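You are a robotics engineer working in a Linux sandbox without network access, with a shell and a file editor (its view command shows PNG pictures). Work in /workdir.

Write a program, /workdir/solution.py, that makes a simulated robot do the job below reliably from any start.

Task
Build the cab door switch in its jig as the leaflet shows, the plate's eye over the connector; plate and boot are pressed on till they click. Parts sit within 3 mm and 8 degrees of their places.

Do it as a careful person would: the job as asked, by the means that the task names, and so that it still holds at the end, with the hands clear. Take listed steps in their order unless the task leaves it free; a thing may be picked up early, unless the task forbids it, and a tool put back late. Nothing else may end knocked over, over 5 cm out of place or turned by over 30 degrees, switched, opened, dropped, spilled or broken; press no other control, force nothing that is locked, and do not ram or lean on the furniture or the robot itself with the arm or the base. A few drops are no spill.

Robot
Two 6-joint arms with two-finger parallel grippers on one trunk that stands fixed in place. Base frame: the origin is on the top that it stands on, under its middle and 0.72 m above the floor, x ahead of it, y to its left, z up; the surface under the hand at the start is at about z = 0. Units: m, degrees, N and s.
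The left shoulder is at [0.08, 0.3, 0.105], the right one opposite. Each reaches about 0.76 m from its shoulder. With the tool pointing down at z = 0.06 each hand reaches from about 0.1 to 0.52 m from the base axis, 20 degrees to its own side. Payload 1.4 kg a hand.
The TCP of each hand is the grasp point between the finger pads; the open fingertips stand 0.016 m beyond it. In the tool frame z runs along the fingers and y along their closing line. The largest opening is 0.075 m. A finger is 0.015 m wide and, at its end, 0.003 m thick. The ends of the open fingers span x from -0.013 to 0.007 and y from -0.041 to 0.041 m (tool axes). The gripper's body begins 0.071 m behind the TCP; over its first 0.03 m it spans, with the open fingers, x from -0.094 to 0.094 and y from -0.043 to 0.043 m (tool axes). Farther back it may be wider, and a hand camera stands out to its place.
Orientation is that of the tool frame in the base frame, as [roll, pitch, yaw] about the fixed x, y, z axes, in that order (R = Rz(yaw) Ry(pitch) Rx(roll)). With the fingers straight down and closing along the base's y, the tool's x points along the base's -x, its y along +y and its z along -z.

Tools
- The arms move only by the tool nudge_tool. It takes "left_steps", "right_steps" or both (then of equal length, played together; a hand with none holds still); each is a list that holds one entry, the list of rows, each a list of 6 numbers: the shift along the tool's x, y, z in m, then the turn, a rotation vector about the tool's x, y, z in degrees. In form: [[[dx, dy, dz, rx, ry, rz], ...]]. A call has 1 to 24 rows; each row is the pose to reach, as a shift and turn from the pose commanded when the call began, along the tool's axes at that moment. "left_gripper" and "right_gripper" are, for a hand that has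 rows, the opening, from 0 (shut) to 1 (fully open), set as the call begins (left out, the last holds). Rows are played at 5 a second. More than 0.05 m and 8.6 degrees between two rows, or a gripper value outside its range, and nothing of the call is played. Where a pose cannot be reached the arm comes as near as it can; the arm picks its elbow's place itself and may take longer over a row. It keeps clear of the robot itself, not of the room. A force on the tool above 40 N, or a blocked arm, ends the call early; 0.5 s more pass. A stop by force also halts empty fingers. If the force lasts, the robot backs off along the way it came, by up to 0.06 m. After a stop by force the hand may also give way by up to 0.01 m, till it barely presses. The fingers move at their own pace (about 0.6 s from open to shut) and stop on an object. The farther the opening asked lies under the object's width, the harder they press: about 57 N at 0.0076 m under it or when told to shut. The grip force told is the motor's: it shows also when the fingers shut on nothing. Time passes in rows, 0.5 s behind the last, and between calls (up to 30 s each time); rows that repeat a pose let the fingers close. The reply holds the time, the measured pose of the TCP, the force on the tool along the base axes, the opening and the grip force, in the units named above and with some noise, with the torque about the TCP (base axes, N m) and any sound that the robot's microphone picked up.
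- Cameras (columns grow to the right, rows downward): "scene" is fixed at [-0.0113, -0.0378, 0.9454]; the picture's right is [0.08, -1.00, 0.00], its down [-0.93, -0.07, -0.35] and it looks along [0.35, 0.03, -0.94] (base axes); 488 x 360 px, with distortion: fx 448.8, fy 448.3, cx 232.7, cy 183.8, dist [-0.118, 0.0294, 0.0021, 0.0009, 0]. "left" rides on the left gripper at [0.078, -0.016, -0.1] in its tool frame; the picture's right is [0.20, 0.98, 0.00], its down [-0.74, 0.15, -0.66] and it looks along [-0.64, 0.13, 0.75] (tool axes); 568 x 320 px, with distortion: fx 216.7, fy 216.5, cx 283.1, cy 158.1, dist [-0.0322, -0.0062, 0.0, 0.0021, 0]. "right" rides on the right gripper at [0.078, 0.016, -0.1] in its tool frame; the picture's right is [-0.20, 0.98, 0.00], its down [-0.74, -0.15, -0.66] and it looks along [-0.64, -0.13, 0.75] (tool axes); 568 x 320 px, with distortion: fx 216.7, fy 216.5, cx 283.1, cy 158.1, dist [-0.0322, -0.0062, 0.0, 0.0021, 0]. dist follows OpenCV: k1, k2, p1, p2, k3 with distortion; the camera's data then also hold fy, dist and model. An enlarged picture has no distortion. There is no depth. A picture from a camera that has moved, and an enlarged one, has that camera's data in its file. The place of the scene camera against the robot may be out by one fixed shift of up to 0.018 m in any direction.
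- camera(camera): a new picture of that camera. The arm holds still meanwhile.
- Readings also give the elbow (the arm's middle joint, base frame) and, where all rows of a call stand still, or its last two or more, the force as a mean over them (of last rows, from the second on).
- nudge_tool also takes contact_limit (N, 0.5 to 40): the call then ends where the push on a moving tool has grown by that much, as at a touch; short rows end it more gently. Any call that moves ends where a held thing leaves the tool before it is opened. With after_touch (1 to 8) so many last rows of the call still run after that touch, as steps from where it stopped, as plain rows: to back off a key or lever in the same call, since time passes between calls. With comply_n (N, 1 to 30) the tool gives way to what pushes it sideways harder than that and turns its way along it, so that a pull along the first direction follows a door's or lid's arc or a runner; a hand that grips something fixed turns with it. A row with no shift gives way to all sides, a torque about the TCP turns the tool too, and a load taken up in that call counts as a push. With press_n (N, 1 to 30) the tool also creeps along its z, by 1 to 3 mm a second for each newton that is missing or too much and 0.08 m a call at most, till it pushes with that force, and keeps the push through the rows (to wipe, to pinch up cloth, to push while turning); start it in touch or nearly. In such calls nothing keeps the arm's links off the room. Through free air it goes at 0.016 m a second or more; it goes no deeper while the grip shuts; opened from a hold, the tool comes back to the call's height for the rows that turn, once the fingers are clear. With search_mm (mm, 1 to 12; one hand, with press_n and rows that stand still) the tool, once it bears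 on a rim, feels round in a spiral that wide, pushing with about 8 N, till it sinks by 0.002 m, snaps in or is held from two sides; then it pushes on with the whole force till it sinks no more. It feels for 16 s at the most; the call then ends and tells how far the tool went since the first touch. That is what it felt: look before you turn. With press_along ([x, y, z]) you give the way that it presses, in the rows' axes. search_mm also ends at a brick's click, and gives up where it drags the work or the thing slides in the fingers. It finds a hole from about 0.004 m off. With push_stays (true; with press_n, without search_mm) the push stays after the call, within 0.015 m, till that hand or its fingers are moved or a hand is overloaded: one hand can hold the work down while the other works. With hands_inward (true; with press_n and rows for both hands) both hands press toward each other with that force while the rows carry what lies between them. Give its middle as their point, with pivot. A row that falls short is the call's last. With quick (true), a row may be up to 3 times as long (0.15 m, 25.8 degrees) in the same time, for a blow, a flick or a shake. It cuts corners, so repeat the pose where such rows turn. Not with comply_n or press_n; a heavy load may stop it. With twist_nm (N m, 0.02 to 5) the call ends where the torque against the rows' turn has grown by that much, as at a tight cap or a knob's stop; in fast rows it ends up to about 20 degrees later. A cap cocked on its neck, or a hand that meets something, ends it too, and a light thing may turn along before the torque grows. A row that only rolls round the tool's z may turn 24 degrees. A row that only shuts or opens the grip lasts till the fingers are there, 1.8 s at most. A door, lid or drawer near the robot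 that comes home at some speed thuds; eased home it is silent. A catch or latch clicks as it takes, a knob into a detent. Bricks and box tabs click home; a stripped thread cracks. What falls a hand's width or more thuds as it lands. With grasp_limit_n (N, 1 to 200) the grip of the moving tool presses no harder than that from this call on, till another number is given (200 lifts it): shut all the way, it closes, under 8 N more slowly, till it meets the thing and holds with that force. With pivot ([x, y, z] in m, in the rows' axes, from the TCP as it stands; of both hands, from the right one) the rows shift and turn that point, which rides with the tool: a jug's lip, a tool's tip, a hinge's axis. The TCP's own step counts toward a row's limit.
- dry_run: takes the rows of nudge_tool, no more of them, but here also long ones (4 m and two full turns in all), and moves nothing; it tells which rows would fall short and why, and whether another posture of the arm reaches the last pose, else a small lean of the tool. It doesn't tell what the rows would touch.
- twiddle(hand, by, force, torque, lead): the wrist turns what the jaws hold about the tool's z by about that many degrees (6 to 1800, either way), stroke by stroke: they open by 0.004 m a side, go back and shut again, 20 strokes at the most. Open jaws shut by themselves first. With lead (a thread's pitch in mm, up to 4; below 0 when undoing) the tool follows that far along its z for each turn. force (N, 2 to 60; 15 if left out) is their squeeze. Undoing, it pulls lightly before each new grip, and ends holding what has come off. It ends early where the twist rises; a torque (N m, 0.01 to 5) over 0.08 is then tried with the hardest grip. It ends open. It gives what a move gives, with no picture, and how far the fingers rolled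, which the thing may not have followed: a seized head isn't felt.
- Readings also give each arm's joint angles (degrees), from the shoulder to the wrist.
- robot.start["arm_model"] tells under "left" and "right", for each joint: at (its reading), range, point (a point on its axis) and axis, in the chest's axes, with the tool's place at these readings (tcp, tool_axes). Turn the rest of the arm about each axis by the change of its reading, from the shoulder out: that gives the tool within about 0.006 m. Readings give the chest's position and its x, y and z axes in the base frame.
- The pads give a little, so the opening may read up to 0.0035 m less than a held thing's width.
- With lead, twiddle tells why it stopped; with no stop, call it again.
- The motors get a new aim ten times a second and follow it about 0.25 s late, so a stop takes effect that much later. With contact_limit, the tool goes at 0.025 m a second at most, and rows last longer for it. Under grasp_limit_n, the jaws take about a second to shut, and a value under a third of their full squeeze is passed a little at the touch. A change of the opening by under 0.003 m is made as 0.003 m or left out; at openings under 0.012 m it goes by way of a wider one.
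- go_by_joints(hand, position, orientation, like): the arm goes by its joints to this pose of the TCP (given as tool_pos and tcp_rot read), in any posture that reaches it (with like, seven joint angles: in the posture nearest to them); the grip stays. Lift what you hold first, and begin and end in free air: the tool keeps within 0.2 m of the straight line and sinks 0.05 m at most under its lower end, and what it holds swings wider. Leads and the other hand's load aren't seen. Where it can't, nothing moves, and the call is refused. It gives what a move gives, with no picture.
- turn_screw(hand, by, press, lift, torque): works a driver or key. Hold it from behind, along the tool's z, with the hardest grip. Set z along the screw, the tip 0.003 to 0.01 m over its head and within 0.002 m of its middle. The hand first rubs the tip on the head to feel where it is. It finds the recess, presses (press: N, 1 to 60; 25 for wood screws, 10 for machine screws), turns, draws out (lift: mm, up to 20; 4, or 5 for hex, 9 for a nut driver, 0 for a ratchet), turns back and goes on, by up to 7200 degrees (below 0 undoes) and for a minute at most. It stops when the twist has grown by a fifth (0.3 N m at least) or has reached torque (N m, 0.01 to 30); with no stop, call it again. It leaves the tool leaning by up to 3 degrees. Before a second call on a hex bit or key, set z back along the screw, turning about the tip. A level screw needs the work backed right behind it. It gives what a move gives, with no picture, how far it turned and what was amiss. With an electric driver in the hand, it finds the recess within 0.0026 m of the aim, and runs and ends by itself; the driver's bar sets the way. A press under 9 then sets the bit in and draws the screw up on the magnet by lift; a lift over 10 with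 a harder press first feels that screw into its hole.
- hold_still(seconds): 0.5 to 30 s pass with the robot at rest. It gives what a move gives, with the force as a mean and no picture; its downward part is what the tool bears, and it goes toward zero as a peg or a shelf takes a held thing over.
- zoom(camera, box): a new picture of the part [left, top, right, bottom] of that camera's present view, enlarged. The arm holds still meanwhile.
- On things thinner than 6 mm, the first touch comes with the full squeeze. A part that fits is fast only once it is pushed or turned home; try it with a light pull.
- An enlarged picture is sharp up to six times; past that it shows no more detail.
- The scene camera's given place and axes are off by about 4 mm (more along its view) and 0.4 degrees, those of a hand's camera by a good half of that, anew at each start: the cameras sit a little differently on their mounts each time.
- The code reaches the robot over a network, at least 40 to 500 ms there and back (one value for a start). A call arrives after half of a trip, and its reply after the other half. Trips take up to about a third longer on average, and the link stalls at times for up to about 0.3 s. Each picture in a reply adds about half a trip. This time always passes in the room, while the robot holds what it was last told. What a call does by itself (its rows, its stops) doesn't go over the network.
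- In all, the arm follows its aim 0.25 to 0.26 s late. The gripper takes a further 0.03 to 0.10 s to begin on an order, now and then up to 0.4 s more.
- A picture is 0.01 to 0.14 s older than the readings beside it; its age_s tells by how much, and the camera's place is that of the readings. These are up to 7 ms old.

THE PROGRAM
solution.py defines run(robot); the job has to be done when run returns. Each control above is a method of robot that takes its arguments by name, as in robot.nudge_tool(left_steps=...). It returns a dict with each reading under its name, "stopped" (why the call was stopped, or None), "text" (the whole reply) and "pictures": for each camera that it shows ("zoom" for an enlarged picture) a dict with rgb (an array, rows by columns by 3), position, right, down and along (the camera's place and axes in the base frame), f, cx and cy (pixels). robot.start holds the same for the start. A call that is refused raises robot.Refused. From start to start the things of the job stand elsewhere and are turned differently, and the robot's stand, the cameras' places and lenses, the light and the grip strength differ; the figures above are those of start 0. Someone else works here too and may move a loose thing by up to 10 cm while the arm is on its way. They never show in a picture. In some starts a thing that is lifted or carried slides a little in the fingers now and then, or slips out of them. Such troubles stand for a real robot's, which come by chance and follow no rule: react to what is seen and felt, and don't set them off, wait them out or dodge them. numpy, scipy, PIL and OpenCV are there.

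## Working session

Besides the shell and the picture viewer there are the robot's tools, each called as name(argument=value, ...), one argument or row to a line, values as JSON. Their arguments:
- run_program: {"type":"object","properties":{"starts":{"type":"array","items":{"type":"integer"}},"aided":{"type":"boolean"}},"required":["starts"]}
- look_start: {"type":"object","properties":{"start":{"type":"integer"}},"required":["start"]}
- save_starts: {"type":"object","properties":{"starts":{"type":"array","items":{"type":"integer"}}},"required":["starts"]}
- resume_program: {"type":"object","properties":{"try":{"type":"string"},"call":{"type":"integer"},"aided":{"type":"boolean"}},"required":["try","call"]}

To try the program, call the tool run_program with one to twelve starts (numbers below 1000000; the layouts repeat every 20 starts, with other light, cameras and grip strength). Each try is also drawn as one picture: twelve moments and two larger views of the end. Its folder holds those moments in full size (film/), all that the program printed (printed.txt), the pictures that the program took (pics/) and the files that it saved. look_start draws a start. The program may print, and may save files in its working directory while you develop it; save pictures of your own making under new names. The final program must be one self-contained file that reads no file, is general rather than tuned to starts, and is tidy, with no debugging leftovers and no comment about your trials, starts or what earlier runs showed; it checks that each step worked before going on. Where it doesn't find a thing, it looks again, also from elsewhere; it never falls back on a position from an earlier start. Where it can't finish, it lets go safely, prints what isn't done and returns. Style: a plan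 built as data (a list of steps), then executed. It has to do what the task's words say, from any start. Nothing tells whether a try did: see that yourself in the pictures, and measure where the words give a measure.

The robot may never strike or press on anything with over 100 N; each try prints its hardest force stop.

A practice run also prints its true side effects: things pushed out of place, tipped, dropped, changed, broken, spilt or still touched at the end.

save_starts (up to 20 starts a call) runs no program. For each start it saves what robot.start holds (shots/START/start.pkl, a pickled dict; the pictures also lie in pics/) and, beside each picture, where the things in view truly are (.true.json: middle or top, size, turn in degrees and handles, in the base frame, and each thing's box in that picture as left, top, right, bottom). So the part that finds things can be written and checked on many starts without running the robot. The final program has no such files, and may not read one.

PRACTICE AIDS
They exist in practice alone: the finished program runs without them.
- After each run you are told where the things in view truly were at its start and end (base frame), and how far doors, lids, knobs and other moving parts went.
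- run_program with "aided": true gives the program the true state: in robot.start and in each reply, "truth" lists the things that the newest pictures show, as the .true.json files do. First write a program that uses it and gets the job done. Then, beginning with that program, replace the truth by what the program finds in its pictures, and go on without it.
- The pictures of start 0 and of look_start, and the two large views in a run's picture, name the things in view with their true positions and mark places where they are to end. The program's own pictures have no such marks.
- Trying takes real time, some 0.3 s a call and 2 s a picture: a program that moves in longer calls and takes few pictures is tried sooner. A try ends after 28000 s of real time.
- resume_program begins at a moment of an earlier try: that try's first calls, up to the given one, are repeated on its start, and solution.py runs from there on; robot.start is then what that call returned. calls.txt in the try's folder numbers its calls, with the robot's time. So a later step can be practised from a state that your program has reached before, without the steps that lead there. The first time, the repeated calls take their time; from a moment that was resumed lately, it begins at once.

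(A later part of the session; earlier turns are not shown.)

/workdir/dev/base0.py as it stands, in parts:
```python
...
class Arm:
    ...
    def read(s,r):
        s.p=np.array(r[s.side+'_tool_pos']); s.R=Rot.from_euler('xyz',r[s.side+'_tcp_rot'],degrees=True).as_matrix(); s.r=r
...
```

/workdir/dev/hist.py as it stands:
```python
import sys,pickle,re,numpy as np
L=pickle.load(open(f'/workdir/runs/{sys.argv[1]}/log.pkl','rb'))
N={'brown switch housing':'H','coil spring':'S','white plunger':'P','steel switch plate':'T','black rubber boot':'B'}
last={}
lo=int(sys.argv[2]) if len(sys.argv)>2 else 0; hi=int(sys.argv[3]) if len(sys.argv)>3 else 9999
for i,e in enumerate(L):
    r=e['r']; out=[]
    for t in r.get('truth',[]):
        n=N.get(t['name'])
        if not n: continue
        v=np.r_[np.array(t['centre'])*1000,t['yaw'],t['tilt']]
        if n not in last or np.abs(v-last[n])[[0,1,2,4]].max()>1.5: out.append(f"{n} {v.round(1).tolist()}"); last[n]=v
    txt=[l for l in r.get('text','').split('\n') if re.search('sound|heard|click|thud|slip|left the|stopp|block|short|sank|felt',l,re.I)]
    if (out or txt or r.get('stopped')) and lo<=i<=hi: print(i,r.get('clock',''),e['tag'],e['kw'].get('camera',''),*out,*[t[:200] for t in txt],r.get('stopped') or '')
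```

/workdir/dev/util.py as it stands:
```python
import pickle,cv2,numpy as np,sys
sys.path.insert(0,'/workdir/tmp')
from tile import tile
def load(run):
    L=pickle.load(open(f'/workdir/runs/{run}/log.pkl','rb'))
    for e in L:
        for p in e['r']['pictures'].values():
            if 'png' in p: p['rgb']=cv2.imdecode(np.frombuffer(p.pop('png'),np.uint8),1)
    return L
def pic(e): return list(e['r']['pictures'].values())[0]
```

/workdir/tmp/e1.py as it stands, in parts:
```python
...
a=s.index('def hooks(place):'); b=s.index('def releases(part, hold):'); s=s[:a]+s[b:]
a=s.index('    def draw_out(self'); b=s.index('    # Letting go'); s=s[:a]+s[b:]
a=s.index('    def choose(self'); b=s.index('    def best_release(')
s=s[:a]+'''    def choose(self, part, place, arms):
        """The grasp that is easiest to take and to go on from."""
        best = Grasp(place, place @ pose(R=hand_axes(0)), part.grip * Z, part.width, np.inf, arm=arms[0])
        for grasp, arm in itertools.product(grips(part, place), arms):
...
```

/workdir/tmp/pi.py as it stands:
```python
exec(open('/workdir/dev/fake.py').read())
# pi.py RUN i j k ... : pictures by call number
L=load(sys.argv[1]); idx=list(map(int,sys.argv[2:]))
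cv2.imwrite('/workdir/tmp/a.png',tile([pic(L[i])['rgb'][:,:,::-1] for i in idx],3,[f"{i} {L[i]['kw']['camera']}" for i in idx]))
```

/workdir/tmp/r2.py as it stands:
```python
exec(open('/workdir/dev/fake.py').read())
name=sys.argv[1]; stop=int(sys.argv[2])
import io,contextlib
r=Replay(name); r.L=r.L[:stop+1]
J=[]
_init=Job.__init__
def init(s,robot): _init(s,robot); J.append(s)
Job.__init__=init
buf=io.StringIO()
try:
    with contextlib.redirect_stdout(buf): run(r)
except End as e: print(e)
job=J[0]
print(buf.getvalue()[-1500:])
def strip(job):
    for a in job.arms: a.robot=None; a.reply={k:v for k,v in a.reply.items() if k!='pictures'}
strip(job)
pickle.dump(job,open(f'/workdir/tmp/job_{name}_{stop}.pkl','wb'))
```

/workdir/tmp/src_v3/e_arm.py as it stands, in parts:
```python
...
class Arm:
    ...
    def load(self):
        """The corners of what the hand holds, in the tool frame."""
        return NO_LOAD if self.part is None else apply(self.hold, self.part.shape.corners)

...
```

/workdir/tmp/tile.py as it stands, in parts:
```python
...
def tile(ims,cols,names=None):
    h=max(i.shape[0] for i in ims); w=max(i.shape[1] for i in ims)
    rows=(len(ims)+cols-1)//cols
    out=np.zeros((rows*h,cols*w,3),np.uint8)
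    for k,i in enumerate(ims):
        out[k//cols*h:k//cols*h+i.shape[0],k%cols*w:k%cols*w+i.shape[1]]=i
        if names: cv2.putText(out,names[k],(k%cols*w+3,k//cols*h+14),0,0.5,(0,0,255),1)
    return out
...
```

```bash
cd /workdir; export OMP_NUM_THREADS=1 OPENBLAS_NUM_THREADS=1; python3 tmp/pi.py 030_start217 235 236 239 247 248 254 2>&1 | tail -2
```

```text
(no output)
```

View /workdir/tmp/a.png

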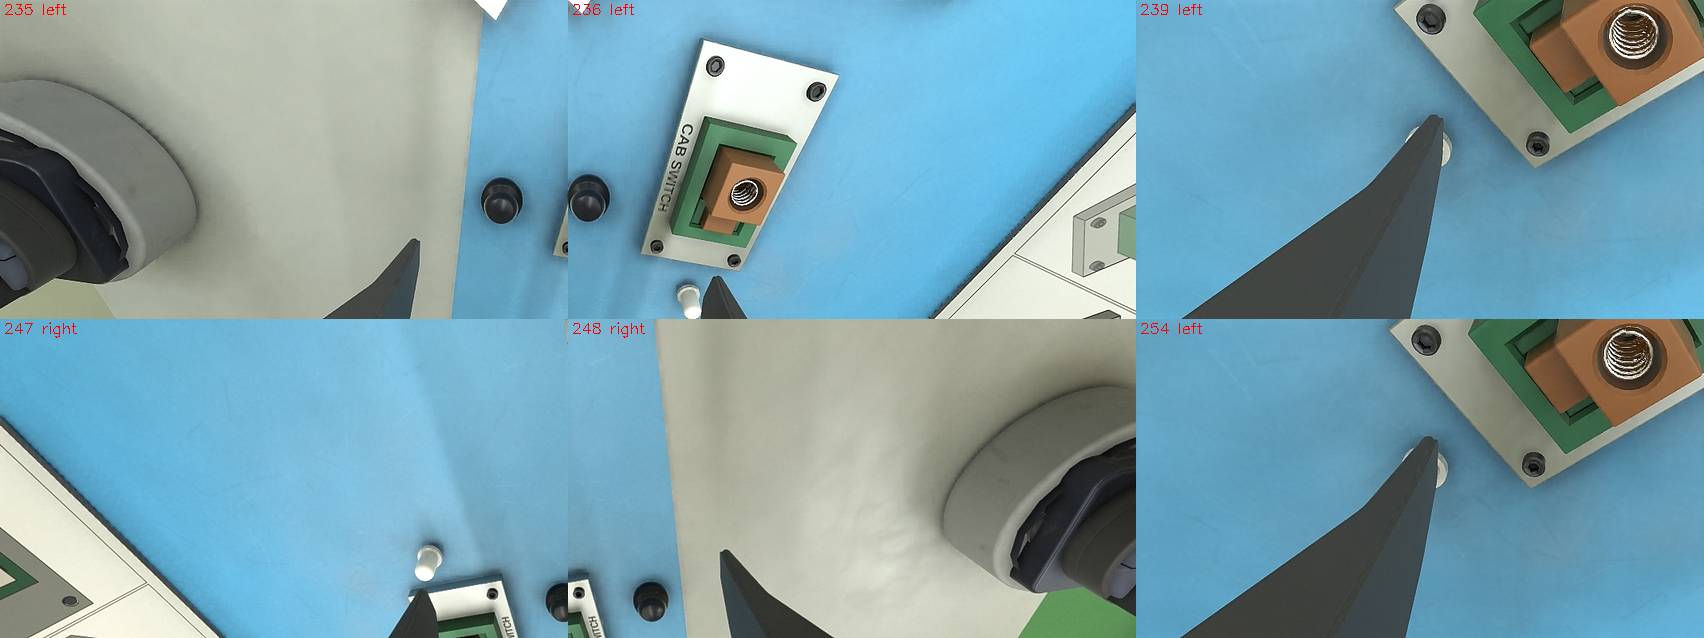

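```bash
cd /workdir; export OMP_NUM_THREADS=1 OPENBLAS_NUM_THREADS=1; for r in 212 216; do python3 dev/hist.py 030_start$r | cut -c1-160 | grep -E " T \[" | tail -6; grep -n -E "INJECT" runs/030_start$r/debug.txt; done; ls runs/030_start212 runs/030_start212/film | head -40; cat dev/lib.py
```

```text
0 0.0 start  H [197.0, -151.0, 18.0, 81.0, 0.0] S [300.0, -94.0, 13.0, -131.0, 0.0] P [309.0, 71.0, 15.0, 145.0, 0.0] T [282.0, -9.0, 9.0, 17.0, 18.0] B [208.0,
304 587.4 nudge_tool  T [285.0, -3.0, 9.0, 17.0, 17.0] 
306 589.9 nudge_tool  T [287.0, -6.0, 39.0, 17.0, 17.0] 
308 593.0 nudge_tool  T [262.0, -8.0, 74.0, -36.0, 14.0] 
309 594.4 nudge_tool  T [245.0, 4.0, 27.0, -39.0, 54.0] 
91:  INJECTED drop of plunger [219.  21.  65.]
181:  INJECTED drop of plate [236.  11.  90.]
0 0.0 start  H [187.0, -143.0, 18.0, -101.0, 0.0] S [245.0, -128.0, 13.0, -120.0, 0.0] P [226.0, 4.0, 15.0, -22.0, 0.0] T [368.0, 181.0, 6.0, -131.0, 12.0] B [3
193 287.5 nudge_tool  T [365.0, 182.0, 6.0, -130.0, 11.0] 
195 289.6 nudge_tool  T [363.0, 183.0, 40.0, -130.0, 11.0] 
197 291.4 nudge_tool  T [347.0, 108.0, 57.0, -116.0, 9.0] 
198 292.6 nudge_tool  T [339.0, 103.0, 18.0, -128.0, 38.0] 
128:  INJECTED drop of plate [346.  75.  75.]
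runs/030_start212:
calls.txt
debug.txt
film
film.png
log.pkl
pics
printed.txt
solution.py

runs/030_start212/film:
00_0s.png
01_49s.png
02_162s.png
03_251s.png
04_410s.png
05_664s.png
06_1051s.png
07_1301s.png
08_1612s.png
09_2001s.png
10_2775s.png
11_3205s.png
import glob,sys
sys.path.insert(0,'/workdir/dev')
from util import *
for f in sorted(glob.glob('/workdir/src/[a-y]_*.py')):
    exec(compile(open(f).read(),f,'exec'))
def campose(p):
    R=np.c_[p['right'],p['down'],p['along']]
    u,_,v=np.linalg.svd(R)
    return pose(p['position'],u@v)
def toolpose(r,side):
    return pose(r[side+'_tool_pos'],Rotation.from_euler('xyz',r[side+'_tcp_rot'],degrees=True).as_matrix())
def draw(view,items,sc=1,crop=None):
    im=cv2.resize(view.rgb[:,:,::-1],None,fx=sc,fy=sc,interpolation=cv2.INTER_CUBIC)
    for k,(shape,T) in enumerate(items):
        _,_,px,n=view.edges_of(shape,T)
        for p in px: cv2.circle(im,tuple(int(round(c*16)) for c in (p+0.5)*sc-0.5),10,[(0,0,255),(255,0,255),(0,255,255),(0,255,0),(255,255,0),(0,128,255)][k%6],-1,cv2.LINE_AA,4)
    return im
def straight(p):
    p=dict(p)
    if 'dist' in p:
        K=np.array([[p['f'],0,p['cx']],[0,p.get('fy',p['f']),p['cy']],[0,0,1]]); K2=K.copy(); K2[1,1]=p['f']
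        p['rgb']=cv2.undistort(np.ascontiguousarray(p['rgb']),K,np.array(p['dist'],float),None,K2)
    return p
def truth(s):
    import json
    D={}
    for f in glob.glob(f'/workdir/shots/{s}/pics/*.true.json'):
        j=json.load(open(f))
        if isinstance(j,dict): j=[v for v in j.values() if isinstance(v,list)][0] if any(isinstance(v,list) for v in j.values()) else []
        for t in j:
            if isinstance(t,dict): D.setdefault(t['name'],t)
    return D
np.set_printoptions(suppress=True,linewidth=200)
```

```bash
cd /workdir; export OMP_NUM_THREADS=1 OPENBLAS_NUM_THREADS=1; python3 - <<'E'
exec(open('/workdir/dev/fake.py').read())
ims=[];names=[]
for run,i0 in (('030_start212',309),('030_start216',198)):
    L=load(run); idx=[i for i in range(i0,i0+60) if L[i]['tag']=='zoom'][:9]
    print(run,idx)
    ims+= [pic(L[i])['rgb'][:,:,::-1] for i in idx[:6]]; names+=[f"{run[-3:]} {i} {L[i]['kw']['camera']}" for i in idx[:6]]
cv2.imwrite('/workdir/tmp/a.png',tile(ims,3,names))
E
sed -n 181,200p runs/030_start212/debug.txt | cut -c1-200; sed -n 128,140p runs/030_start216/debug.txt | cut -c1-200
```

```text
030_start212 [319, 320, 327, 328, 333, 334, 337, 338, 341]
030_start216 [206, 207, 210, 211, 214, 215, 222, 223, 226]
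  INJECTED drop of plate [236.  11.  90.]
  the plate has slipped out of the fingers
  watch 0.68 [ 201. -180.  156.] 40
    jig right 0.73 353 [ 0.5  1.  -5.9 -0.4  1.  -0.4]
    jig left 0.71 372 [-0.1  0.1  0.5  0.   0.3 -0. ]
  fit plate 0.22 549 [np.float64(0.05), np.float64(0.09)] [ 0.   1.5 -4.5 -0.7 -0.2 -0.3]
  watch 0.68 [ 201. -180.  156.] 40
    jig right 0.77 365 [-0.3  1.3 -5.8 -0.4  1.  -0.2]
    jig left 0.72 362 [ 0.5 -1.   1.6 -0.2  0.2 -0.1]
  fit plate 0.23 555 [np.float64(0.06), np.float64(0.1)] [ 0.2  1.3 -5.2 -1.3  0.5 -1.3]
sits plate None False
  candidates plate []
  candidates plate [(0.0, [280.0, 272.0, 8.0], 173)]
  candidates plate []
  candidates plate []
  candidates plate []
  candidates plate []
  candidates plate [(0.1, [280.0, 272.0, 8.0], 173)]
  candidates plate []
  candidates plate []
  INJECTED drop of plate [346.  75.  75.]
  the plate has slipped out of the fingers
  candidates plate []
  candidates plate []
  candidates plate [(0.3, [397.0, 234.0, 9.0], 166)]
  candidates plate []
  candidates plate [(0.29, [295.0, -94.0, 20.0], 171), (0.18, [297.0, -93.0, 10.0], 18)]
  candidates plate []
  candidates plate [(0.27, [397.0, 234.0, 9.0], 166), (0.24, [295.0, -94.0, 20.0], 171)]
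  candidates plate []
  candidates plate [(0.0, [287.0, 20.0, 19.0], 166)]
  candidates plate []
  candidates plate [(0.17, [263.0, 281.0, 10.0], 170)]
```

View /workdir/tmp/a.png

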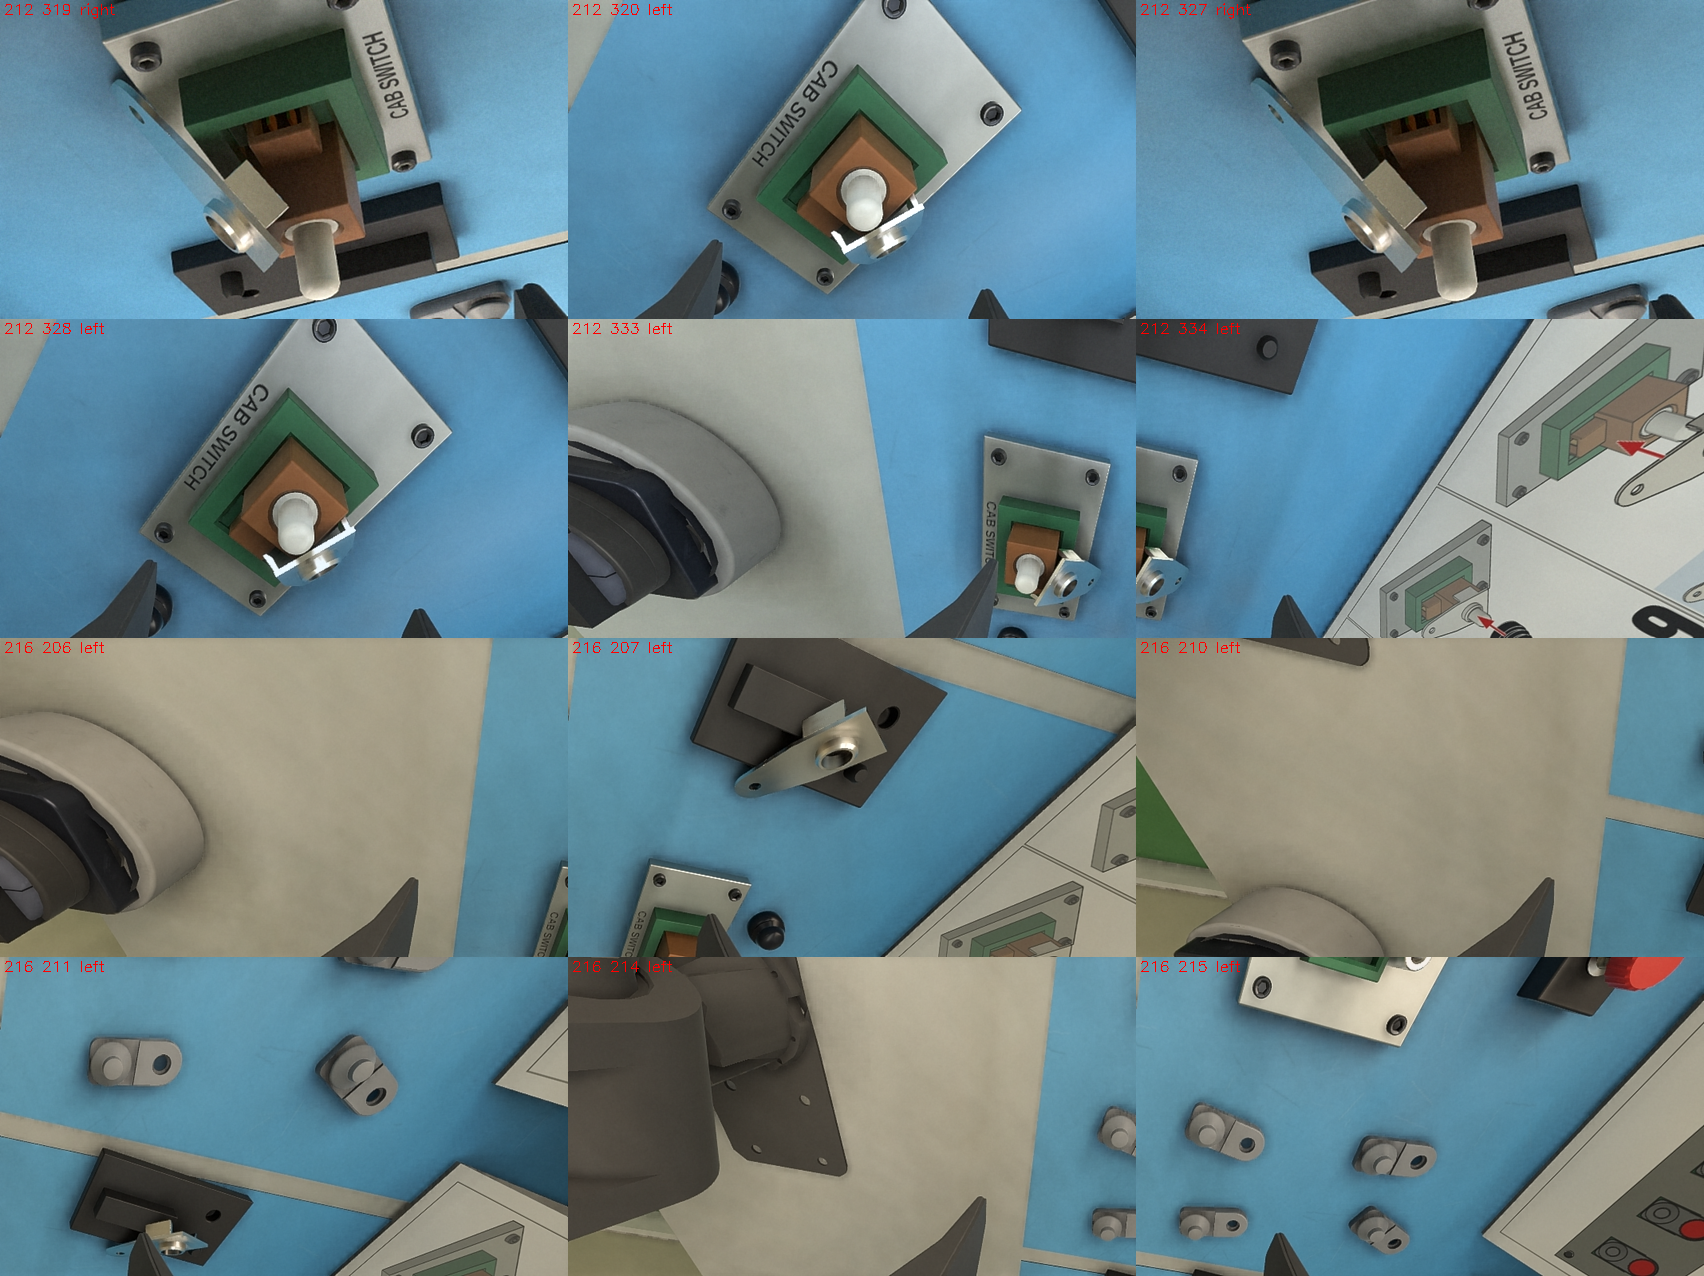

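```bash
cd /workdir; export OMP_NUM_THREADS=1 OPENBLAS_NUM_THREADS=1; cp -r src tmp/src_v4; sed -i '1a\
import os\
if "Job.put_in=_put_in" in open(f"/workdir/runs/{sys.argv[1]}/solution.py").read():\
    _s=open(f"/workdir/runs/{sys.argv[1]}/solution.py").read(); exec(_s[_s.index("DROP_CHANCE=dict"):_s.index("Job.put_in=_put_in")+18])' tmp/r2.py
(timeout 560 python3 tmp/r2.py 030_start212 358 | tail -3 | cut -c1-200 &  timeout 560 python3 tmp/r2.py 030_start216 236 | tail -3 | cut -c1-200; wait)
grep -n -E "INJECT|^  the |^put|^press|^take|^grasp|set down|!!" runs/030_start218/debug.txt | cut -c1-200
```

```text
11:put the housing into the pocket 70.3 88.8
16:grasp housing left 0.16 [146. -22.  42.] tilt 1 head -52
43:put the spring into the bore 157.3 171.6
48:grasp spring left 0.02 [256. 260.  29.] tilt 0 head -15
58:  INJECTED drop of spring [265.  95.  72.]
59:  the spring has slipped out of the fingers
77:grasp spring right 1.93 [257. 131.  20.] tilt 40 head 90
79:  the spring is no longer under the hand
84:grasp spring left 1.49 [258. 159.  17.] tilt 33 head -90
119:   !! left stopped in row 2 (left hand): the arm was blocked (forearm on something outside); the commanded pose is now the measured one 
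125:  the spring could not be lined up
126:set down spring 6.79 [159. 139.   7.] 177 90 from 90 pitch 11
131:grasp spring left 0.43 [171. 171.  17.] tilt 22 head 63
145:  the spring has moved too far in the fingers
146:set down spring 6.82 [171. 161.   7.] -120 90 from 90 pitch 21
151:grasp spring left 0.38 [160. 138.  17.] tilt 22 head -116
165:  the spring has moved too far in the fingers
166:set down spring 6.86 [171. 161.   7.] -120 90 from 87 pitch 21
171:grasp spring left 0.44 [168. 163.  19.] tilt 22 head 63
186:   !! left stopped in row 1 (left hand): the force on the tool passed its limit at 40 N (the readings are from after the stop); the commanded pose is now the measured one 
188:  the fingers did not close squarely on the spring
193:grasp spring left 1.22 [150. 140.  16.] tilt 29 head -118
208:  the fingers do not get round the spring
213:grasp spring left 1.06 [163. 165.  16.] tilt 33 head -116
240:put the plunger on the spring 753.3 765.5
245:grasp plunger left 0.11 [307. -39.  39.] tilt 0 head -60
271:put the plate on, its eye over the connector 812.0 822.6
276:grasp plate left 0.9 [214.  67.  22.] tilt 0 head -158
309:press the plate till it clicks 874.2 896.9
310:put the boot on 874.2 896.9
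315:grasp boot right 0.55 [ 267. -119.   19.] tilt 12 head 30
325:  INJECTED drop of boot [271.  -6.  74.]
326:  the boot has slipped out of the fingers
332:grasp boot left 0.11 [269. -66.  22.] tilt 0 head -60
358:press the boot till it clicks 995.8 1007.3
370:take the hands away 995.8 1024.9Traceback (most recent call last):
  File "/workdir/tmp/r2.py", line 14, in <module>
    with contextlib.redirect_stdout(buf): run(r)
                                          ~~~^^^
  File "/workdir/src/i_plan.py", line 48, in run
    if not carry_out(robot, job, action, arguments):
           ~~~~~~~~~^^^^^^^^^^^^^^^^^^^^^^^^^^^^^^^
  File "/workdir/src/i_plan.py", line 34, in carry_out
    trouble = attempt(robot, action, job, *arguments)
  File "/workdir/src/i_plan.py", line 24, in attempt
    action(*arguments)
    ~~~~~~^^^^^^^^^^^^
  File "/workdir/src/g_bench.py", line 226, in find_jig
    arm.glide(pose([0.24, *arm.tool[1:3, 3]], arm.tool[:3, :3]), 0.028)
    ~~~~~~~~~^^^^^^^^^^^^^^^^^^^^^^^^^^^^^^^^^^^^^^^^^^^^^^^^^^^^^^^^^^
  File "/workdir/src/e_arm.py", line 256, in glide
    self.follow(self.line(goal, self.joints, stride), **options)
    ~~~~~~~~~~~^^^^^^^^^^^^^^^^^^^^^^^^^^^^^^^^^^^^^^^^^^^^^^^^^
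  File "/workdir/src/e_arm.py", line 252, in follow
    self.play(self.spaced([joints + rest + self.drag for joints in path]), **options)
    ~~~~~~~~~^^^^^^^^^^^^^^^^^^^^^^^^^^^^^^^^^^^^^^^^^^^^^^^^^^^^^^^^^^^^^^^^^^^^^^^^
  File "<string>", line 14, in _play
  File "<string>", line 67, in play
  File "<string>", line 14, in _play
  File "<string>", line 67, in play
  File "<string>", line 14, in _play
  File "<string>", line 67, in play
  File "<string>", line 14, in _play
  File "<string>", line 67, in play
  File "<string>", line 14, in _play
  File "<string>", line 67, in play
  File "<string>", line 14, in _play
  File "<string>", line 67, in play
  File "<string>", line 14, in _play
  File "<string>", line 67, in play
  File "<string>", line 14, in _play
  File "<string>", line 67, in play
  File "<string>", line 14, in _play
  File "<string>", line 67, in play
  File "<string>", line 14, in _play
  File "<string>", line 67, in play
  File "<string>", line 14, in _play
  File "<string>", line 67, in play
  File "<string>", line 14, in _play
  File "<string>", line 67, in play
  File "<string>", line 14, in _play
  File "<string>", line 67, in play
  File "<string>", line 14, in _play
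  File "<string>", line 67, in play
  File "<string>", line 14, in _play
  File "<string>", line 67, in play
  File "<string>", line 14, in _play
  File "<string>", line 67, in play
  File "<string>", line 14, in _play
  File "<string>", line 67, in play
  File "<string>", line 14, in _play
  File "<string>", line 67, in play
  File "<string>", line 14, in _play
  File "<string>", line 67, in play
  File "<string>", line 14, in _play
  File "<string>", line 67, in play
  File "<string>", line 14, in _play
  File "<string>", line 67, in play
  File "<string>", line 14, in _play
  File "<string>", line 67, in play
  File "<string>", line 14, in _play
  File "<string>", line 67, in play
  File "<string>", line 14, in _play
  File "<string>", line 67, in play
  File "<string>", line 14, in _play
  File "<string>", line 67, in play
  File "<string>", line 14, in _play
  File "<string>", line 67, in play
  File "<string>", line 14, in _play
  File "<string>", line 67, in play
  File "<string>", line 14, in _play
  File "<string>", line 67, in play
  File "<string>", line 14, in _play
  File "<string>", line 67, in play
  File "<string>", line 14, in _play
  File "<string>", line 67, in play
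  File "<string>", line 14, in _play
  File "<string>", line 67, in play
  File "<string>", line 14, in _play
  File "<string>", line 67, in play
  File "<string>", line 14, in _play
  File "<string>", line 67, in play
  File "<string>", line 14, in _play
  File "<string>", line 67, in play
  File "<string>", line 14, in _play
  File "<string>", line 67, in play
  File "<string>", line 14, in _play
  File "<string>", line 67, in play
  File "<string>", line 14, in _play
  File "<string>", line 67, in play
  File "<string>", line 14, in _play
  File "<string>", line 67, in play
  File "<string>", line 14, in _play
  File "<string>", line 67, in play
  File "<string>", line 14, in _play
  File "<string>", line 67, in play
  File "<string>", line 14, in _play
  File "<string>", line 67, in play
  File "<string>", line 14, in _play
  File "<string>", line 67, in play
  File "<string>", line 14, in _play
  File "<string>", line 67, in play
  File "<string>", line 14, in _play
  File "<string>", line 67, in play
  File "<string>", line 14, in _play
  File "<string>", line 67, in play
  File "<string>", line 14, in _play
  File "<string>", line 67, in play
  File "<string>", line 14, in _play
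  File "<string>", line 67, in play
  File "<string>", line 14, in _play
  File "<string>", line 67, in play
  File "<string>", line 14, in _play
  File "<string>", line 67, in play
  File "<string>", line 14, in _play
  File "<string>", line 67, in play
  File "<string>", line 14, in _play
  File "<string>", line 67, in play
  File "<string>", line 14, in _play
  File "<string>", line 67, in play
  File "<string>", line 14, in _play
  File "<string>", line 67, in play
  File "<string>", line 14, in _play
  File "<string>", line 67, in play
  File "<string>", line 14, in _play
  File "<string>", line 67, in play
  File "<string>", line 14, in _play
  File "<string>", line 67, in play
  File "<string>", line 14, in _play
  File "<string>", line 67, in play
  File "<string>", line 14, in _play
  File "<string>", line 67, in play
  File "<string>", line 14, in _play
  File "<string>", line 67, in play
  File "<string>", line 14, in _play
  File "<string>", line 67, in play
  File "<string>", line 14, in _play
  File "<string>", line 67, in play
  File "<string>", line 14, in _play
  File "<string>", line 67, in play
  File "<string>", line 14, in _play
  File "<string>", line 67, in play
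  File "<string>", line 14, in _play
  File "<string>", line 67, in play
  File "<string>", line 14, in _play
  File "<string>", line 67, in play
  File "<string>", line 14, in _play
  File "<string>", line 67, in play
  File "<string>", line 14, in _play
  File "<string>", line 67, in play
  File "<string>", line 14, in _play
  File "<string>", line 67, in play
  File "<string>", line 14, in _play
  File "<string>", line 67, in play
  File "<string>", line 14, in _play
  File "<string>", line 67, in play
  File "<string>", line 14, in _play
  File "<string>", line 67, in play
  File "<string>", line 14, in _play
  File "<string>", line 67, in play
  File "<string>", line 14, in _play
  File "<string>", line 67, in play
  File "<string>", line 14, in _play
  File "<string>", line 67, in play
  File "<string>", line 14, in _play
  File "<string>", line 67, in play
  File "<string>", line 14, in _play
  File "<string>", line 67, in play
  File "<string>", line 14, in _play
  File "<string>", line 67, in play
  File "<string>", line 14, in _play
  File "<string>", line 67, in play
  File "<string>", line 14, in _play
  File "<string>", line 67, in play
  File "<string>", line 14, in _play
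  File "<string>", line 67, in play
  File "<string>", line 14, in _play
  File "<string>", line 67, in play
  File "<string>", line 14, in _play
  File "<string>", line 67, in play
  File "<string>", line 14, in _play
  File "<string>", line 67, in play
  File "<string>", line 14, in _play
  File "<string>", line 67, in play
  File "<string>", line 14, in _play
  File "<string>", line 67, in play
  File "<string>", line 14, in _play
  File "<string>", line 67, in play
  File "<string>", line 14, in _play
  File "<string>", line 67, in play
  File "<string>", line 14, in _play
  File "<string>", line 67, in play
  File "<string>", line 14, in _play
  File "<string>", line 67, in play
  File "<string>", line 14, in _play
  File "<string>", line 67, in play
  File "<string>", line 14, in _play
  File "<string>", line 67, in play
  File "<string>", line 14, in _play
  File "<string>", line 67, in play
  File "<string>", line 14, in _play
  File "<string>", line 67, in play
  File "<string>", line 14, in _play
  File "<string>", line 67, in play
  File "<string>", line 14, in _play
  File "<string>", line 67, in play
  File "<string>", line 14, in _play
  File "<string>", line 67, in play
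  File "<string>", line 14, in _play
  File "<string>", line 67, in play
  File "<string>", line 14, in _play
  File "<string>", line 67, in play
  File "<string>", line 14, in _play
  File "<string>", line 67, in play
  File "<string>", line 14, in _play
  File "<string>", line 67, in play
  File "<string>", line 14, in _play
  File "<string>", line 67, in play
  File "<string>", line 14, in _play
  File "<string>", line 67, in play
  File "<string>", line 14, in _play
  File "<string>", line 67, in play
  File "<string>", line 14, in _play
  File "<string>", line 67, in play
  File "<string>", line 14, in _play
  File "<string>", line 67, in play
  File "<string>", line 14, in _play
  File "<string>", line 67, in play
  File "<string>", line 14, in _play
  File "<string>", line 67, in play
  File "<string>", line 14, in _play
  File "<string>", line 67, in play
  File "<string>", line 14, in _play
  File "<string>", line 67, in play
  File "<string>", line 14, in _play
  File "<string>", line 67, in play
  File "<string>", line 14, in _play
  File "<string>", line 67, in play
  File "<string>", line 14, in _play
  File "<string>", line 67, in play
  File "<string>", line 14, in _play
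  File "<string>", line 67, in play
  File "<string>", line 14, in _play
  File "<string>", line 67, in play
  File "<string>", line 14, in _play
  File "<string>", line 67, in play
  File "<string>", line 14, in _play
  File "<string>", line 67, in play
  File "<string>", line 14, in _play
  File "<string>", line 67, in play
  File "<string>", line 14, in _play
  File "<string>", line 67, in play
  File "<string>", line 14, in _play
  File "<string>", line 67, in play
  File "<string>", line 14, in _play
  File "<string>", line 67, in play
  File "<string>", line 14, in _play
  File "<string>", line 67, in play
  File "<string>", line 14, in _play
  File "<string>", line 67, in play
  File "<string>", line 14, in _play
  File "<string>", line 67, in play
  File "<string>", line 14, in _play
  File "<string>", line 67, in play
  File "<string>", line 14, in _play
  File "<string>", line 67, in play
  File "<string>", line 14, in _play
  File "<string>", line 67, in play
  File "<string>", line 14, in _play
  File "<string>", line 67, in play
  File "<string>", line 14, in _play
  File "<string>", line 67, in play
  File "<string>", line 14, in _play
  File "<string>", line 67, in play
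  File "<string>", line 14, in _play
  File "<string>", line 67, in play
  File "<string>", line 14, in _play
  File "<string>", line 67, in play
  File "<string>", line 14, in _play
  File "<string>", line 67, in play
  File "<string>", line 14, in _play
  File "<string>", line 67, in play
  File "<string>", line 14, in _play
  File "<string>", line 67, in play
  File "<string>", line 14, in _play
  File "<string>", line 67, in play
  File "<string>", line 14, in _play
  File "<string>", line 67, in play
  File "<string>", line 14, in _play
  File "<string>", line 67, in play
  File "<string>", line 14, in _play
  File "<string>", line 67, in play
  File "<string>", line 14, in _play
  File "<string>", line 67, in play
  File "<string>", line 14, in _play
  File "<string>", line 67, in play
  File "<string>", line 14, in _play
  File "<string>", line 67, in play
  File "<string>", line 14, in _play
  File "<string>", line 67, in play
  File "<string>", line 14, in _play
  File "<string>", line 67, in play
  File "<string>", line 14, in _play
  File "<string>", line 67, in play
  File "<string>", line 14, in _play
  File "<string>", line 67, in play
  File "<string>", line 14, in _play
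  File "<string>", line 67, in play
  File "<string>", line 14, in _play
  File "<string>", line 67, in play
  File "<string>", line 14, in _play
  File "<string>", line 67, in play
  File "<string>", line 14, in _play
  File "<string>", line 67, in play
  File "<string>", line 14, in _play
  File "<string>", line 67, in play
  File "<string>", line 14, in _play
  File "<string>", line 67, in play
  File "<string>", line 14, in _play
  File "<string>", line 67, in play
  File "<string>", line 14, in _play
  File "<string>", line 67, in play
  File "<string>", line 14, in _play
  File "<string>", line 67, in play
  File "<string>", line 14, in _play
  File "<string>", line 67, in play
  File "<string>", line 14, in _play
  File "<string>", line 67, in play
  File "<string>", line 14, in _play
  File "<string>", line 67, in play
  File "<string>", line 14, in _play
  File "<string>", line 67, in play
  File "<string>", line 14, in _play
  File "<string>", line 67, in play
  File "<string>", line 14, in _play
  File "<string>", line 67, in play
  File "<string>", line 14, in _play
  File "<string>", line 67, in play
  File "<string>", line 14, in _play
  File "<string>", line 67, in play
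  File "<string>", line 14, in _play
  File "<string>", line 67, in play
  File "<string>", line 14, in _play
  File "<string>", line 67, in play
  File "<string>", line 14, in _play
  File "<string>", line 67, in play
  File "<string>", line 14, in _play
  File "<string>", line 67, in play
  File "<string>", line 14, in _play
  File "<string>", line 67, in play
  File "<string>", line 14, in _play
  File "<string>", line 67, in play
  File "<string>", line 14, in _play
  File "<string>", line 67, in play
  File "<string>", line 14, in _play
  File "<string>", line 67, in play
  File "<string>", line 14, in _play
  File "<string>", line 67, in play
  File "<string>", line 14, in _play
  File "<string>", line 67, in play
  File "<string>", line 14, in _play
  File "<string>", line 67, in play
  File "<string>", line 14, in _play
  File "<string>", line 67, in play
  File "<string>", line 14, in _play
  File "<string>", line 67, in play
  File "<string>", line 14, in _play
< truncated lines 373-1650 >
...tring>", line 67, in play
  File "<string>", line 14, in _play
  File "<string>", line 67, in play
  File "<string>", line 14, in _play
  File "<string>", line 67, in play
  File "<string>", line 14, in _play
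  File "<string>", line 67, in play
  File "<string>", line 14, in _play
  File "<string>", line 67, in play
  File "<string>", line 14, in _play
  File "<string>", line 67, in play
  File "<string>", line 14, in _play
  File "<string>", line 67, in play
  File "<string>", line 14, in _play
  File "<string>", line 67, in play
  File "<string>", line 14, in _play
  File "<string>", line 67, in play
  File "<string>", line 14, in _play
  File "<string>", line 67, in play
  File "<string>", line 14, in _play
  File "<string>", line 67, in play
  File "<string>", line 14, in _play
  File "<string>", line 67, in play
  File "<string>", line 14, in _play
  File "<string>", line 67, in play
  File "<string>", line 14, in _play
  File "<string>", line 67, in play
  File "<string>", line 14, in _play
  File "<string>", line 67, in play
  File "<string>", line 14, in _play
  File "<string>", line 67, in play
  File "<string>", line 14, in _play
  File "<string>", line 67, in play
  File "<string>", line 14, in _play
  File "<string>", line 67, in play
  File "<string>", line 14, in _play
  File "<string>", line 67, in play
  File "<string>", line 14, in _play
  File "<string>", line 67, in play
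  File "<string>", line 14, in _play
  File "<string>", line 67, in play
  File "<string>", line 14, in _play
  File "<string>", line 67, in play
  File "<string>", line 14, in _play
  File "<string>", line 67, in play
  File "<string>", line 14, in _play
  File "<string>", line 67, in play
  File "<string>", line 14, in _play
  File "<string>", line 67, in play
  File "<string>", line 14, in _play
  File "<string>", line 67, in play
  File "<string>", line 14, in _play
  File "<string>", line 67, in play
  File "<string>", line 14, in _play
  File "<string>", line 67, in play
  File "<string>", line 14, in _play
  File "<string>", line 67, in play
  File "<string>", line 14, in _play
  File "<string>", line 67, in play
  File "<string>", line 14, in _play
  File "<string>", line 67, in play
  File "<string>", line 14, in _play
  File "<string>", line 67, in play
  File "<string>", line 14, in _play
  File "<string>", line 67, in play
  File "<string>", line 14, in _play
  File "<string>", line 67, in play
  File "<string>", line 14, in _play
  File "<string>", line 67, in play
  File "<string>", line 14, in _play
  File "<string>", line 67, in play
  File "<string>", line 14, in _play
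  File "<string>", line 67, in play
  File "<string>", line 14, in _play
  File "<string>", line 67, in play
  File "<string>", line 14, in _play
  File "<string>", line 67, in play
  File "<string>", line 14, in _play
  File "<string>", line 67, in play
  File "<string>", line 14, in _play
  File "<string>", line 67, in play
  File "<string>", line 14, in _play
  File "<string>", line 67, in play
  File "<string>", line 14, in _play
  File "<string>", line 67, in play
  File "<string>", line 14, in _play
  File "<string>", line 67, in play
  File "<string>", line 14, in _play
  File "<string>", line 67, in play
  File "<string>", line 14, in _play
  File "<string>", line 67, in play
  File "<string>", line 14, in _play
  File "<string>", line 67, in play
  File "<string>", line 14, in _play
  File "<string>", line 67, in play
  File "<string>", line 14, in _play
  File "<string>", line 67, in play
  File "<string>", line 14, in _play
  File "<string>", line 67, in play
  File "<string>", line 14, in _play
  File "<string>", line 67, in play
  File "<string>", line 14, in _play
  File "<string>", line 67, in play
  File "<string>", line 14, in _play
  File "<string>", line 67, in play
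  File "<string>", line 14, in _play
  File "<string>", line 67, in play
  File "<string>", line 14, in _play
  File "<string>", line 67, in play
  File "<string>", line 14, in _play
  File "<string>", line 67, in play
  File "<string>", line 14, in _play
  File "<string>", line 67, in play
  File "<string>", line 14, in _play
  File "<string>", line 67, in play
  File "<string>", line 14, in _play
  File "<string>", line 67, in play
  File "<string>", line 14, in _play
  File "<string>", line 67, in play
  File "<string>", line 14, in _play
  File "<string>", line 67, in play
  File "<string>", line 14, in _play
  File "<string>", line 67, in play
  File "<string>", line 14, in _play
  File "<string>", line 67, in play
  File "<string>", line 14, in _play
  File "<string>", line 67, in play
  File "<string>", line 14, in _play
  File "<string>", line 67, in play
  File "<string>", line 14, in _play
  File "<string>", line 67, in play
  File "<string>", line 14, in _play
  File "<string>", line 67, in play
  File "<string>", line 14, in _play
  File "<string>", line 67, in play
  File "<string>", line 14, in _play
  File "<string>", line 67, in play
  File "<string>", line 14, in _play
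  File "<string>", line 67, in play
  File "<string>", line 14, in _play
  File "<string>", line 67, in play
  File "<string>", line 14, in _play
  File "<string>", line 67, in play
  File "<string>", line 14, in _play
  File "<string>", line 67, in play
  File "<string>", line 14, in _play
  File "<string>", line 67, in play
  File "<string>", line 14, in _play
  File "<string>", line 67, in play
  File "<string>", line 14, in _play
  File "<string>", line 67, in play
  File "<string>", line 14, in _play
  File "<string>", line 67, in play
  File "<string>", line 14, in _play
  File "<string>", line 67, in play
  File "<string>", line 14, in _play
  File "<string>", line 67, in play
  File "<string>", line 14, in _play
  File "<string>", line 67, in play
  File "<string>", line 14, in _play
  File "<string>", line 67, in play
  File "<string>", line 14, in _play
  File "<string>", line 67, in play
  File "<string>", line 14, in _play
  File "<string>", line 67, in play
  File "<string>", line 14, in _play
  File "<string>", line 67, in play
  File "<string>", line 14, in _play
  File "<string>", line 67, in play
  File "<string>", line 14, in _play
  File "<string>", line 67, in play
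  File "<string>", line 14, in _play
  File "<string>", line 67, in play
  File "<string>", line 14, in _play
  File "<string>", line 67, in play
  File "<string>", line 14, in _play
  File "<string>", line 67, in play
  File "<string>", line 14, in _play
  File "<string>", line 67, in play
  File "<string>", line 14, in _play
  File "<string>", line 67, in play
  File "<string>", line 14, in _play
  File "<string>", line 67, in play
  File "<string>", line 14, in _play
  File "<string>", line 67, in play
  File "<string>", line 14, in _play
  File "<string>", line 67, in play
  File "<string>", line 14, in _play
  File "<string>", line 67, in play
  File "<string>", line 14, in _play
  File "<string>", line 67, in play
  File "<string>", line 14, in _play
  File "<string>", line 67, in play
  File "<string>", line 14, in _play
  File "<string>", line 67, in play
  File "<string>", line 14, in _play
  File "<string>", line 67, in play
  File "<string>", line 14, in _play
  File "<string>", line 67, in play
  File "<string>", line 14, in _play
  File "<string>", line 67, in play
  File "<string>", line 14, in _play
  File "<string>", line 67, in play
  File "<string>", line 14, in _play
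  File "<string>", line 67, in play
  File "<string>", line 14, in _play
  File "<string>", line 67, in play
  File "<string>", line 14, in _play
  File "<string>", line 67, in play
  File "<string>", line 14, in _play
  File "<string>", line 67, in play
  File "<string>", line 14, in _play
  File "<string>", line 67, in play
  File "<string>", line 14, in _play
  File "<string>", line 67, in play
  File "<string>", line 14, in _play
  File "<string>", line 67, in play
  File "<string>", line 14, in _play
  File "<string>", line 67, in play
  File "<string>", line 14, in _play
  File "<string>", line 67, in play
  File "<string>", line 14, in _play
  File "<string>", line 67, in play
  File "<string>", line 14, in _play
  File "<string>", line 67, in play
  File "<string>", line 14, in _play
  File "<string>", line 67, in play
  File "<string>", line 14, in _play
  File "<string>", line 67, in play
  File "<string>", line 14, in _play
  File "<string>", line 67, in play
  File "<string>", line 14, in _play
  File "<string>", line 67, in play
  File "<string>", line 14, in _play
  File "<string>", line 67, in play
  File "<string>", line 14, in _play
  File "<string>", line 67, in play
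  File "<string>", line 14, in _play
  File "<string>", line 67, in play
  File "<string>", line 14, in _play
  File "<string>", line 67, in play
  File "<string>", line 14, in _play
  File "<string>", line 67, in play
  File "<string>", line 14, in _play
  File "<string>", line 67, in play
  File "<string>", line 14, in _play
  File "<string>", line 67, in play
  File "<string>", line 14, in _play
  File "<string>", line 67, in play
  File "<string>", line 14, in _play
  File "<string>", line 67, in play
  File "<string>", line 14, in _play
  File "<string>", line 67, in play
  File "<string>", line 14, in _play
  File "<string>", line 67, in play
  File "<string>", line 14, in _play
  File "<string>", line 67, in play
  File "<string>", line 14, in _play
  File "<string>", line 67, in play
  File "<string>", line 14, in _play
  File "<string>", line 67, in play
  File "<string>", line 14, in _play
  File "<string>", line 67, in play
  File "<string>", line 14, in _play
  File "<string>", line 67, in play
  File "<string>", line 14, in _play
  File "<string>", line 67, in play
  File "<string>", line 14, in _play
  File "<string>", line 67, in play
  File "<string>", line 14, in _play
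  File "<string>", line 67, in play
  File "<string>", line 14, in _play
  File "<string>", line 67, in play
  File "<string>", line 14, in _play
  File "<string>", line 67, in play
  File "<string>", line 14, in _play
  File "<string>", line 67, in play
  File "<string>", line 14, in _play
  File "<string>", line 67, in play
  File "<string>", line 14, in _play
  File "<string>", line 67, in play
  File "<string>", line 14, in _play
  File "<string>", line 67, in play
  File "<string>", line 14, in _play
  File "<string>", line 67, in play
  File "<string>", line 14, in _play
  File "<string>", line 67, in play
  File "<string>", line 14, in _play
  File "<string>", line 67, in play
  File "<string>", line 14, in _play
  File "<string>", line 67, in play
  File "<string>", line 14, in _play
  File "<string>", line 67, in play
  File "<string>", line 14, in _play
  File "<string>", line 67, in play
  File "<string>", line 14, in _play
  File "<string>", line 67, in play
  File "<string>", line 14, in _play
  File "<string>", line 67, in play
  File "<string>", line 14, in _play
  File "<string>", line 67, in play
  File "<string>", line 14, in _play
  File "<string>", line 67, in play
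  File "<string>", line 14, in _play
  File "<string>", line 67, in play
  File "<string>", line 14, in _play
  File "<string>", line 67, in play
  File "<string>", line 14, in _play
  File "<string>", line 67, in play
  File "<string>", line 14, in _play
  File "<string>", line 67, in play
  File "<string>", line 14, in _play
  File "<string>", line 67, in play
  File "<string>", line 14, in _play
  File "<string>", line 67, in play
  File "<string>", line 14, in _play
  File "<string>", line 67, in play
  File "<string>", line 14, in _play
  File "<string>", line 67, in play
  File "<string>", line 14, in _play
  File "<string>", line 67, in play
  File "<string>", line 14, in _play
  File "<string>", line 67, in play
  File "<string>", line 14, in _play
  File "<string>", line 67, in play
  File "<string>", line 14, in _play
  File "<string>", line 67, in play
  File "<string>", line 14, in _play
  File "<string>", line 67, in play
  File "<string>", line 14, in _play
  File "<string>", line 67, in play
  File "<string>", line 14, in _play
  File "<string>", line 67, in play
  File "<string>", line 14, in _play
  File "<string>", line 67, in play
  File "<string>", line 14, in _play
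  File "<string>", line 67, in play
  File "<string>", line 14, in _play
  File "<string>", line 67, in play
  File "<string>", line 14, in _play
  File "<string>", line 67, in play
  File "<string>", line 14, in _play
  File "<string>", line 67, in play
  File "<string>", line 14, in _play
  File "<string>", line 67, in play
  File "<string>", line 14, in _play
  File "<string>", line 67, in play
  File "<string>", line 14, in _play
  File "<string>", line 67, in play
  File "<string>", line 14, in _play
  File "<string>", line 67, in play
  File "<string>", line 14, in _play
  File "<string>", line 67, in play
  File "<string>", line 14, in _play
  File "<string>", line 67, in play
  File "<string>", line 14, in _play
  File "<string>", line 67, in play
  File "<string>", line 14, in _play
  File "<string>", line 67, in play
  File "<string>", line 14, in _play
  File "<string>", line 67, in play
  File "<string>", line 14, in _play
  File "<string>", line 67, in play
  File "<string>", line 14, in _play
  File "<string>", line 67, in play
  File "<string>", line 14, in _play
  File "<string>", line 67, in play
  File "<string>", line 14, in _play
  File "<string>", line 67, in play
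  File "<string>", line 14, in _play
  File "<string>", line 67, in play
  File "<string>", line 14, in _play
  File "<string>", line 67, in play
  File "<string>", line 14, in _play
  File "<string>", line 67, in play
  File "<string>", line 14, in _play
  File "<string>", line 67, in play
  File "<string>", line 14, in _play
  File "<string>", line 67, in play
  File "<string>", line 14, in _play
RecursionError: maximum recursion depth exceeded
```

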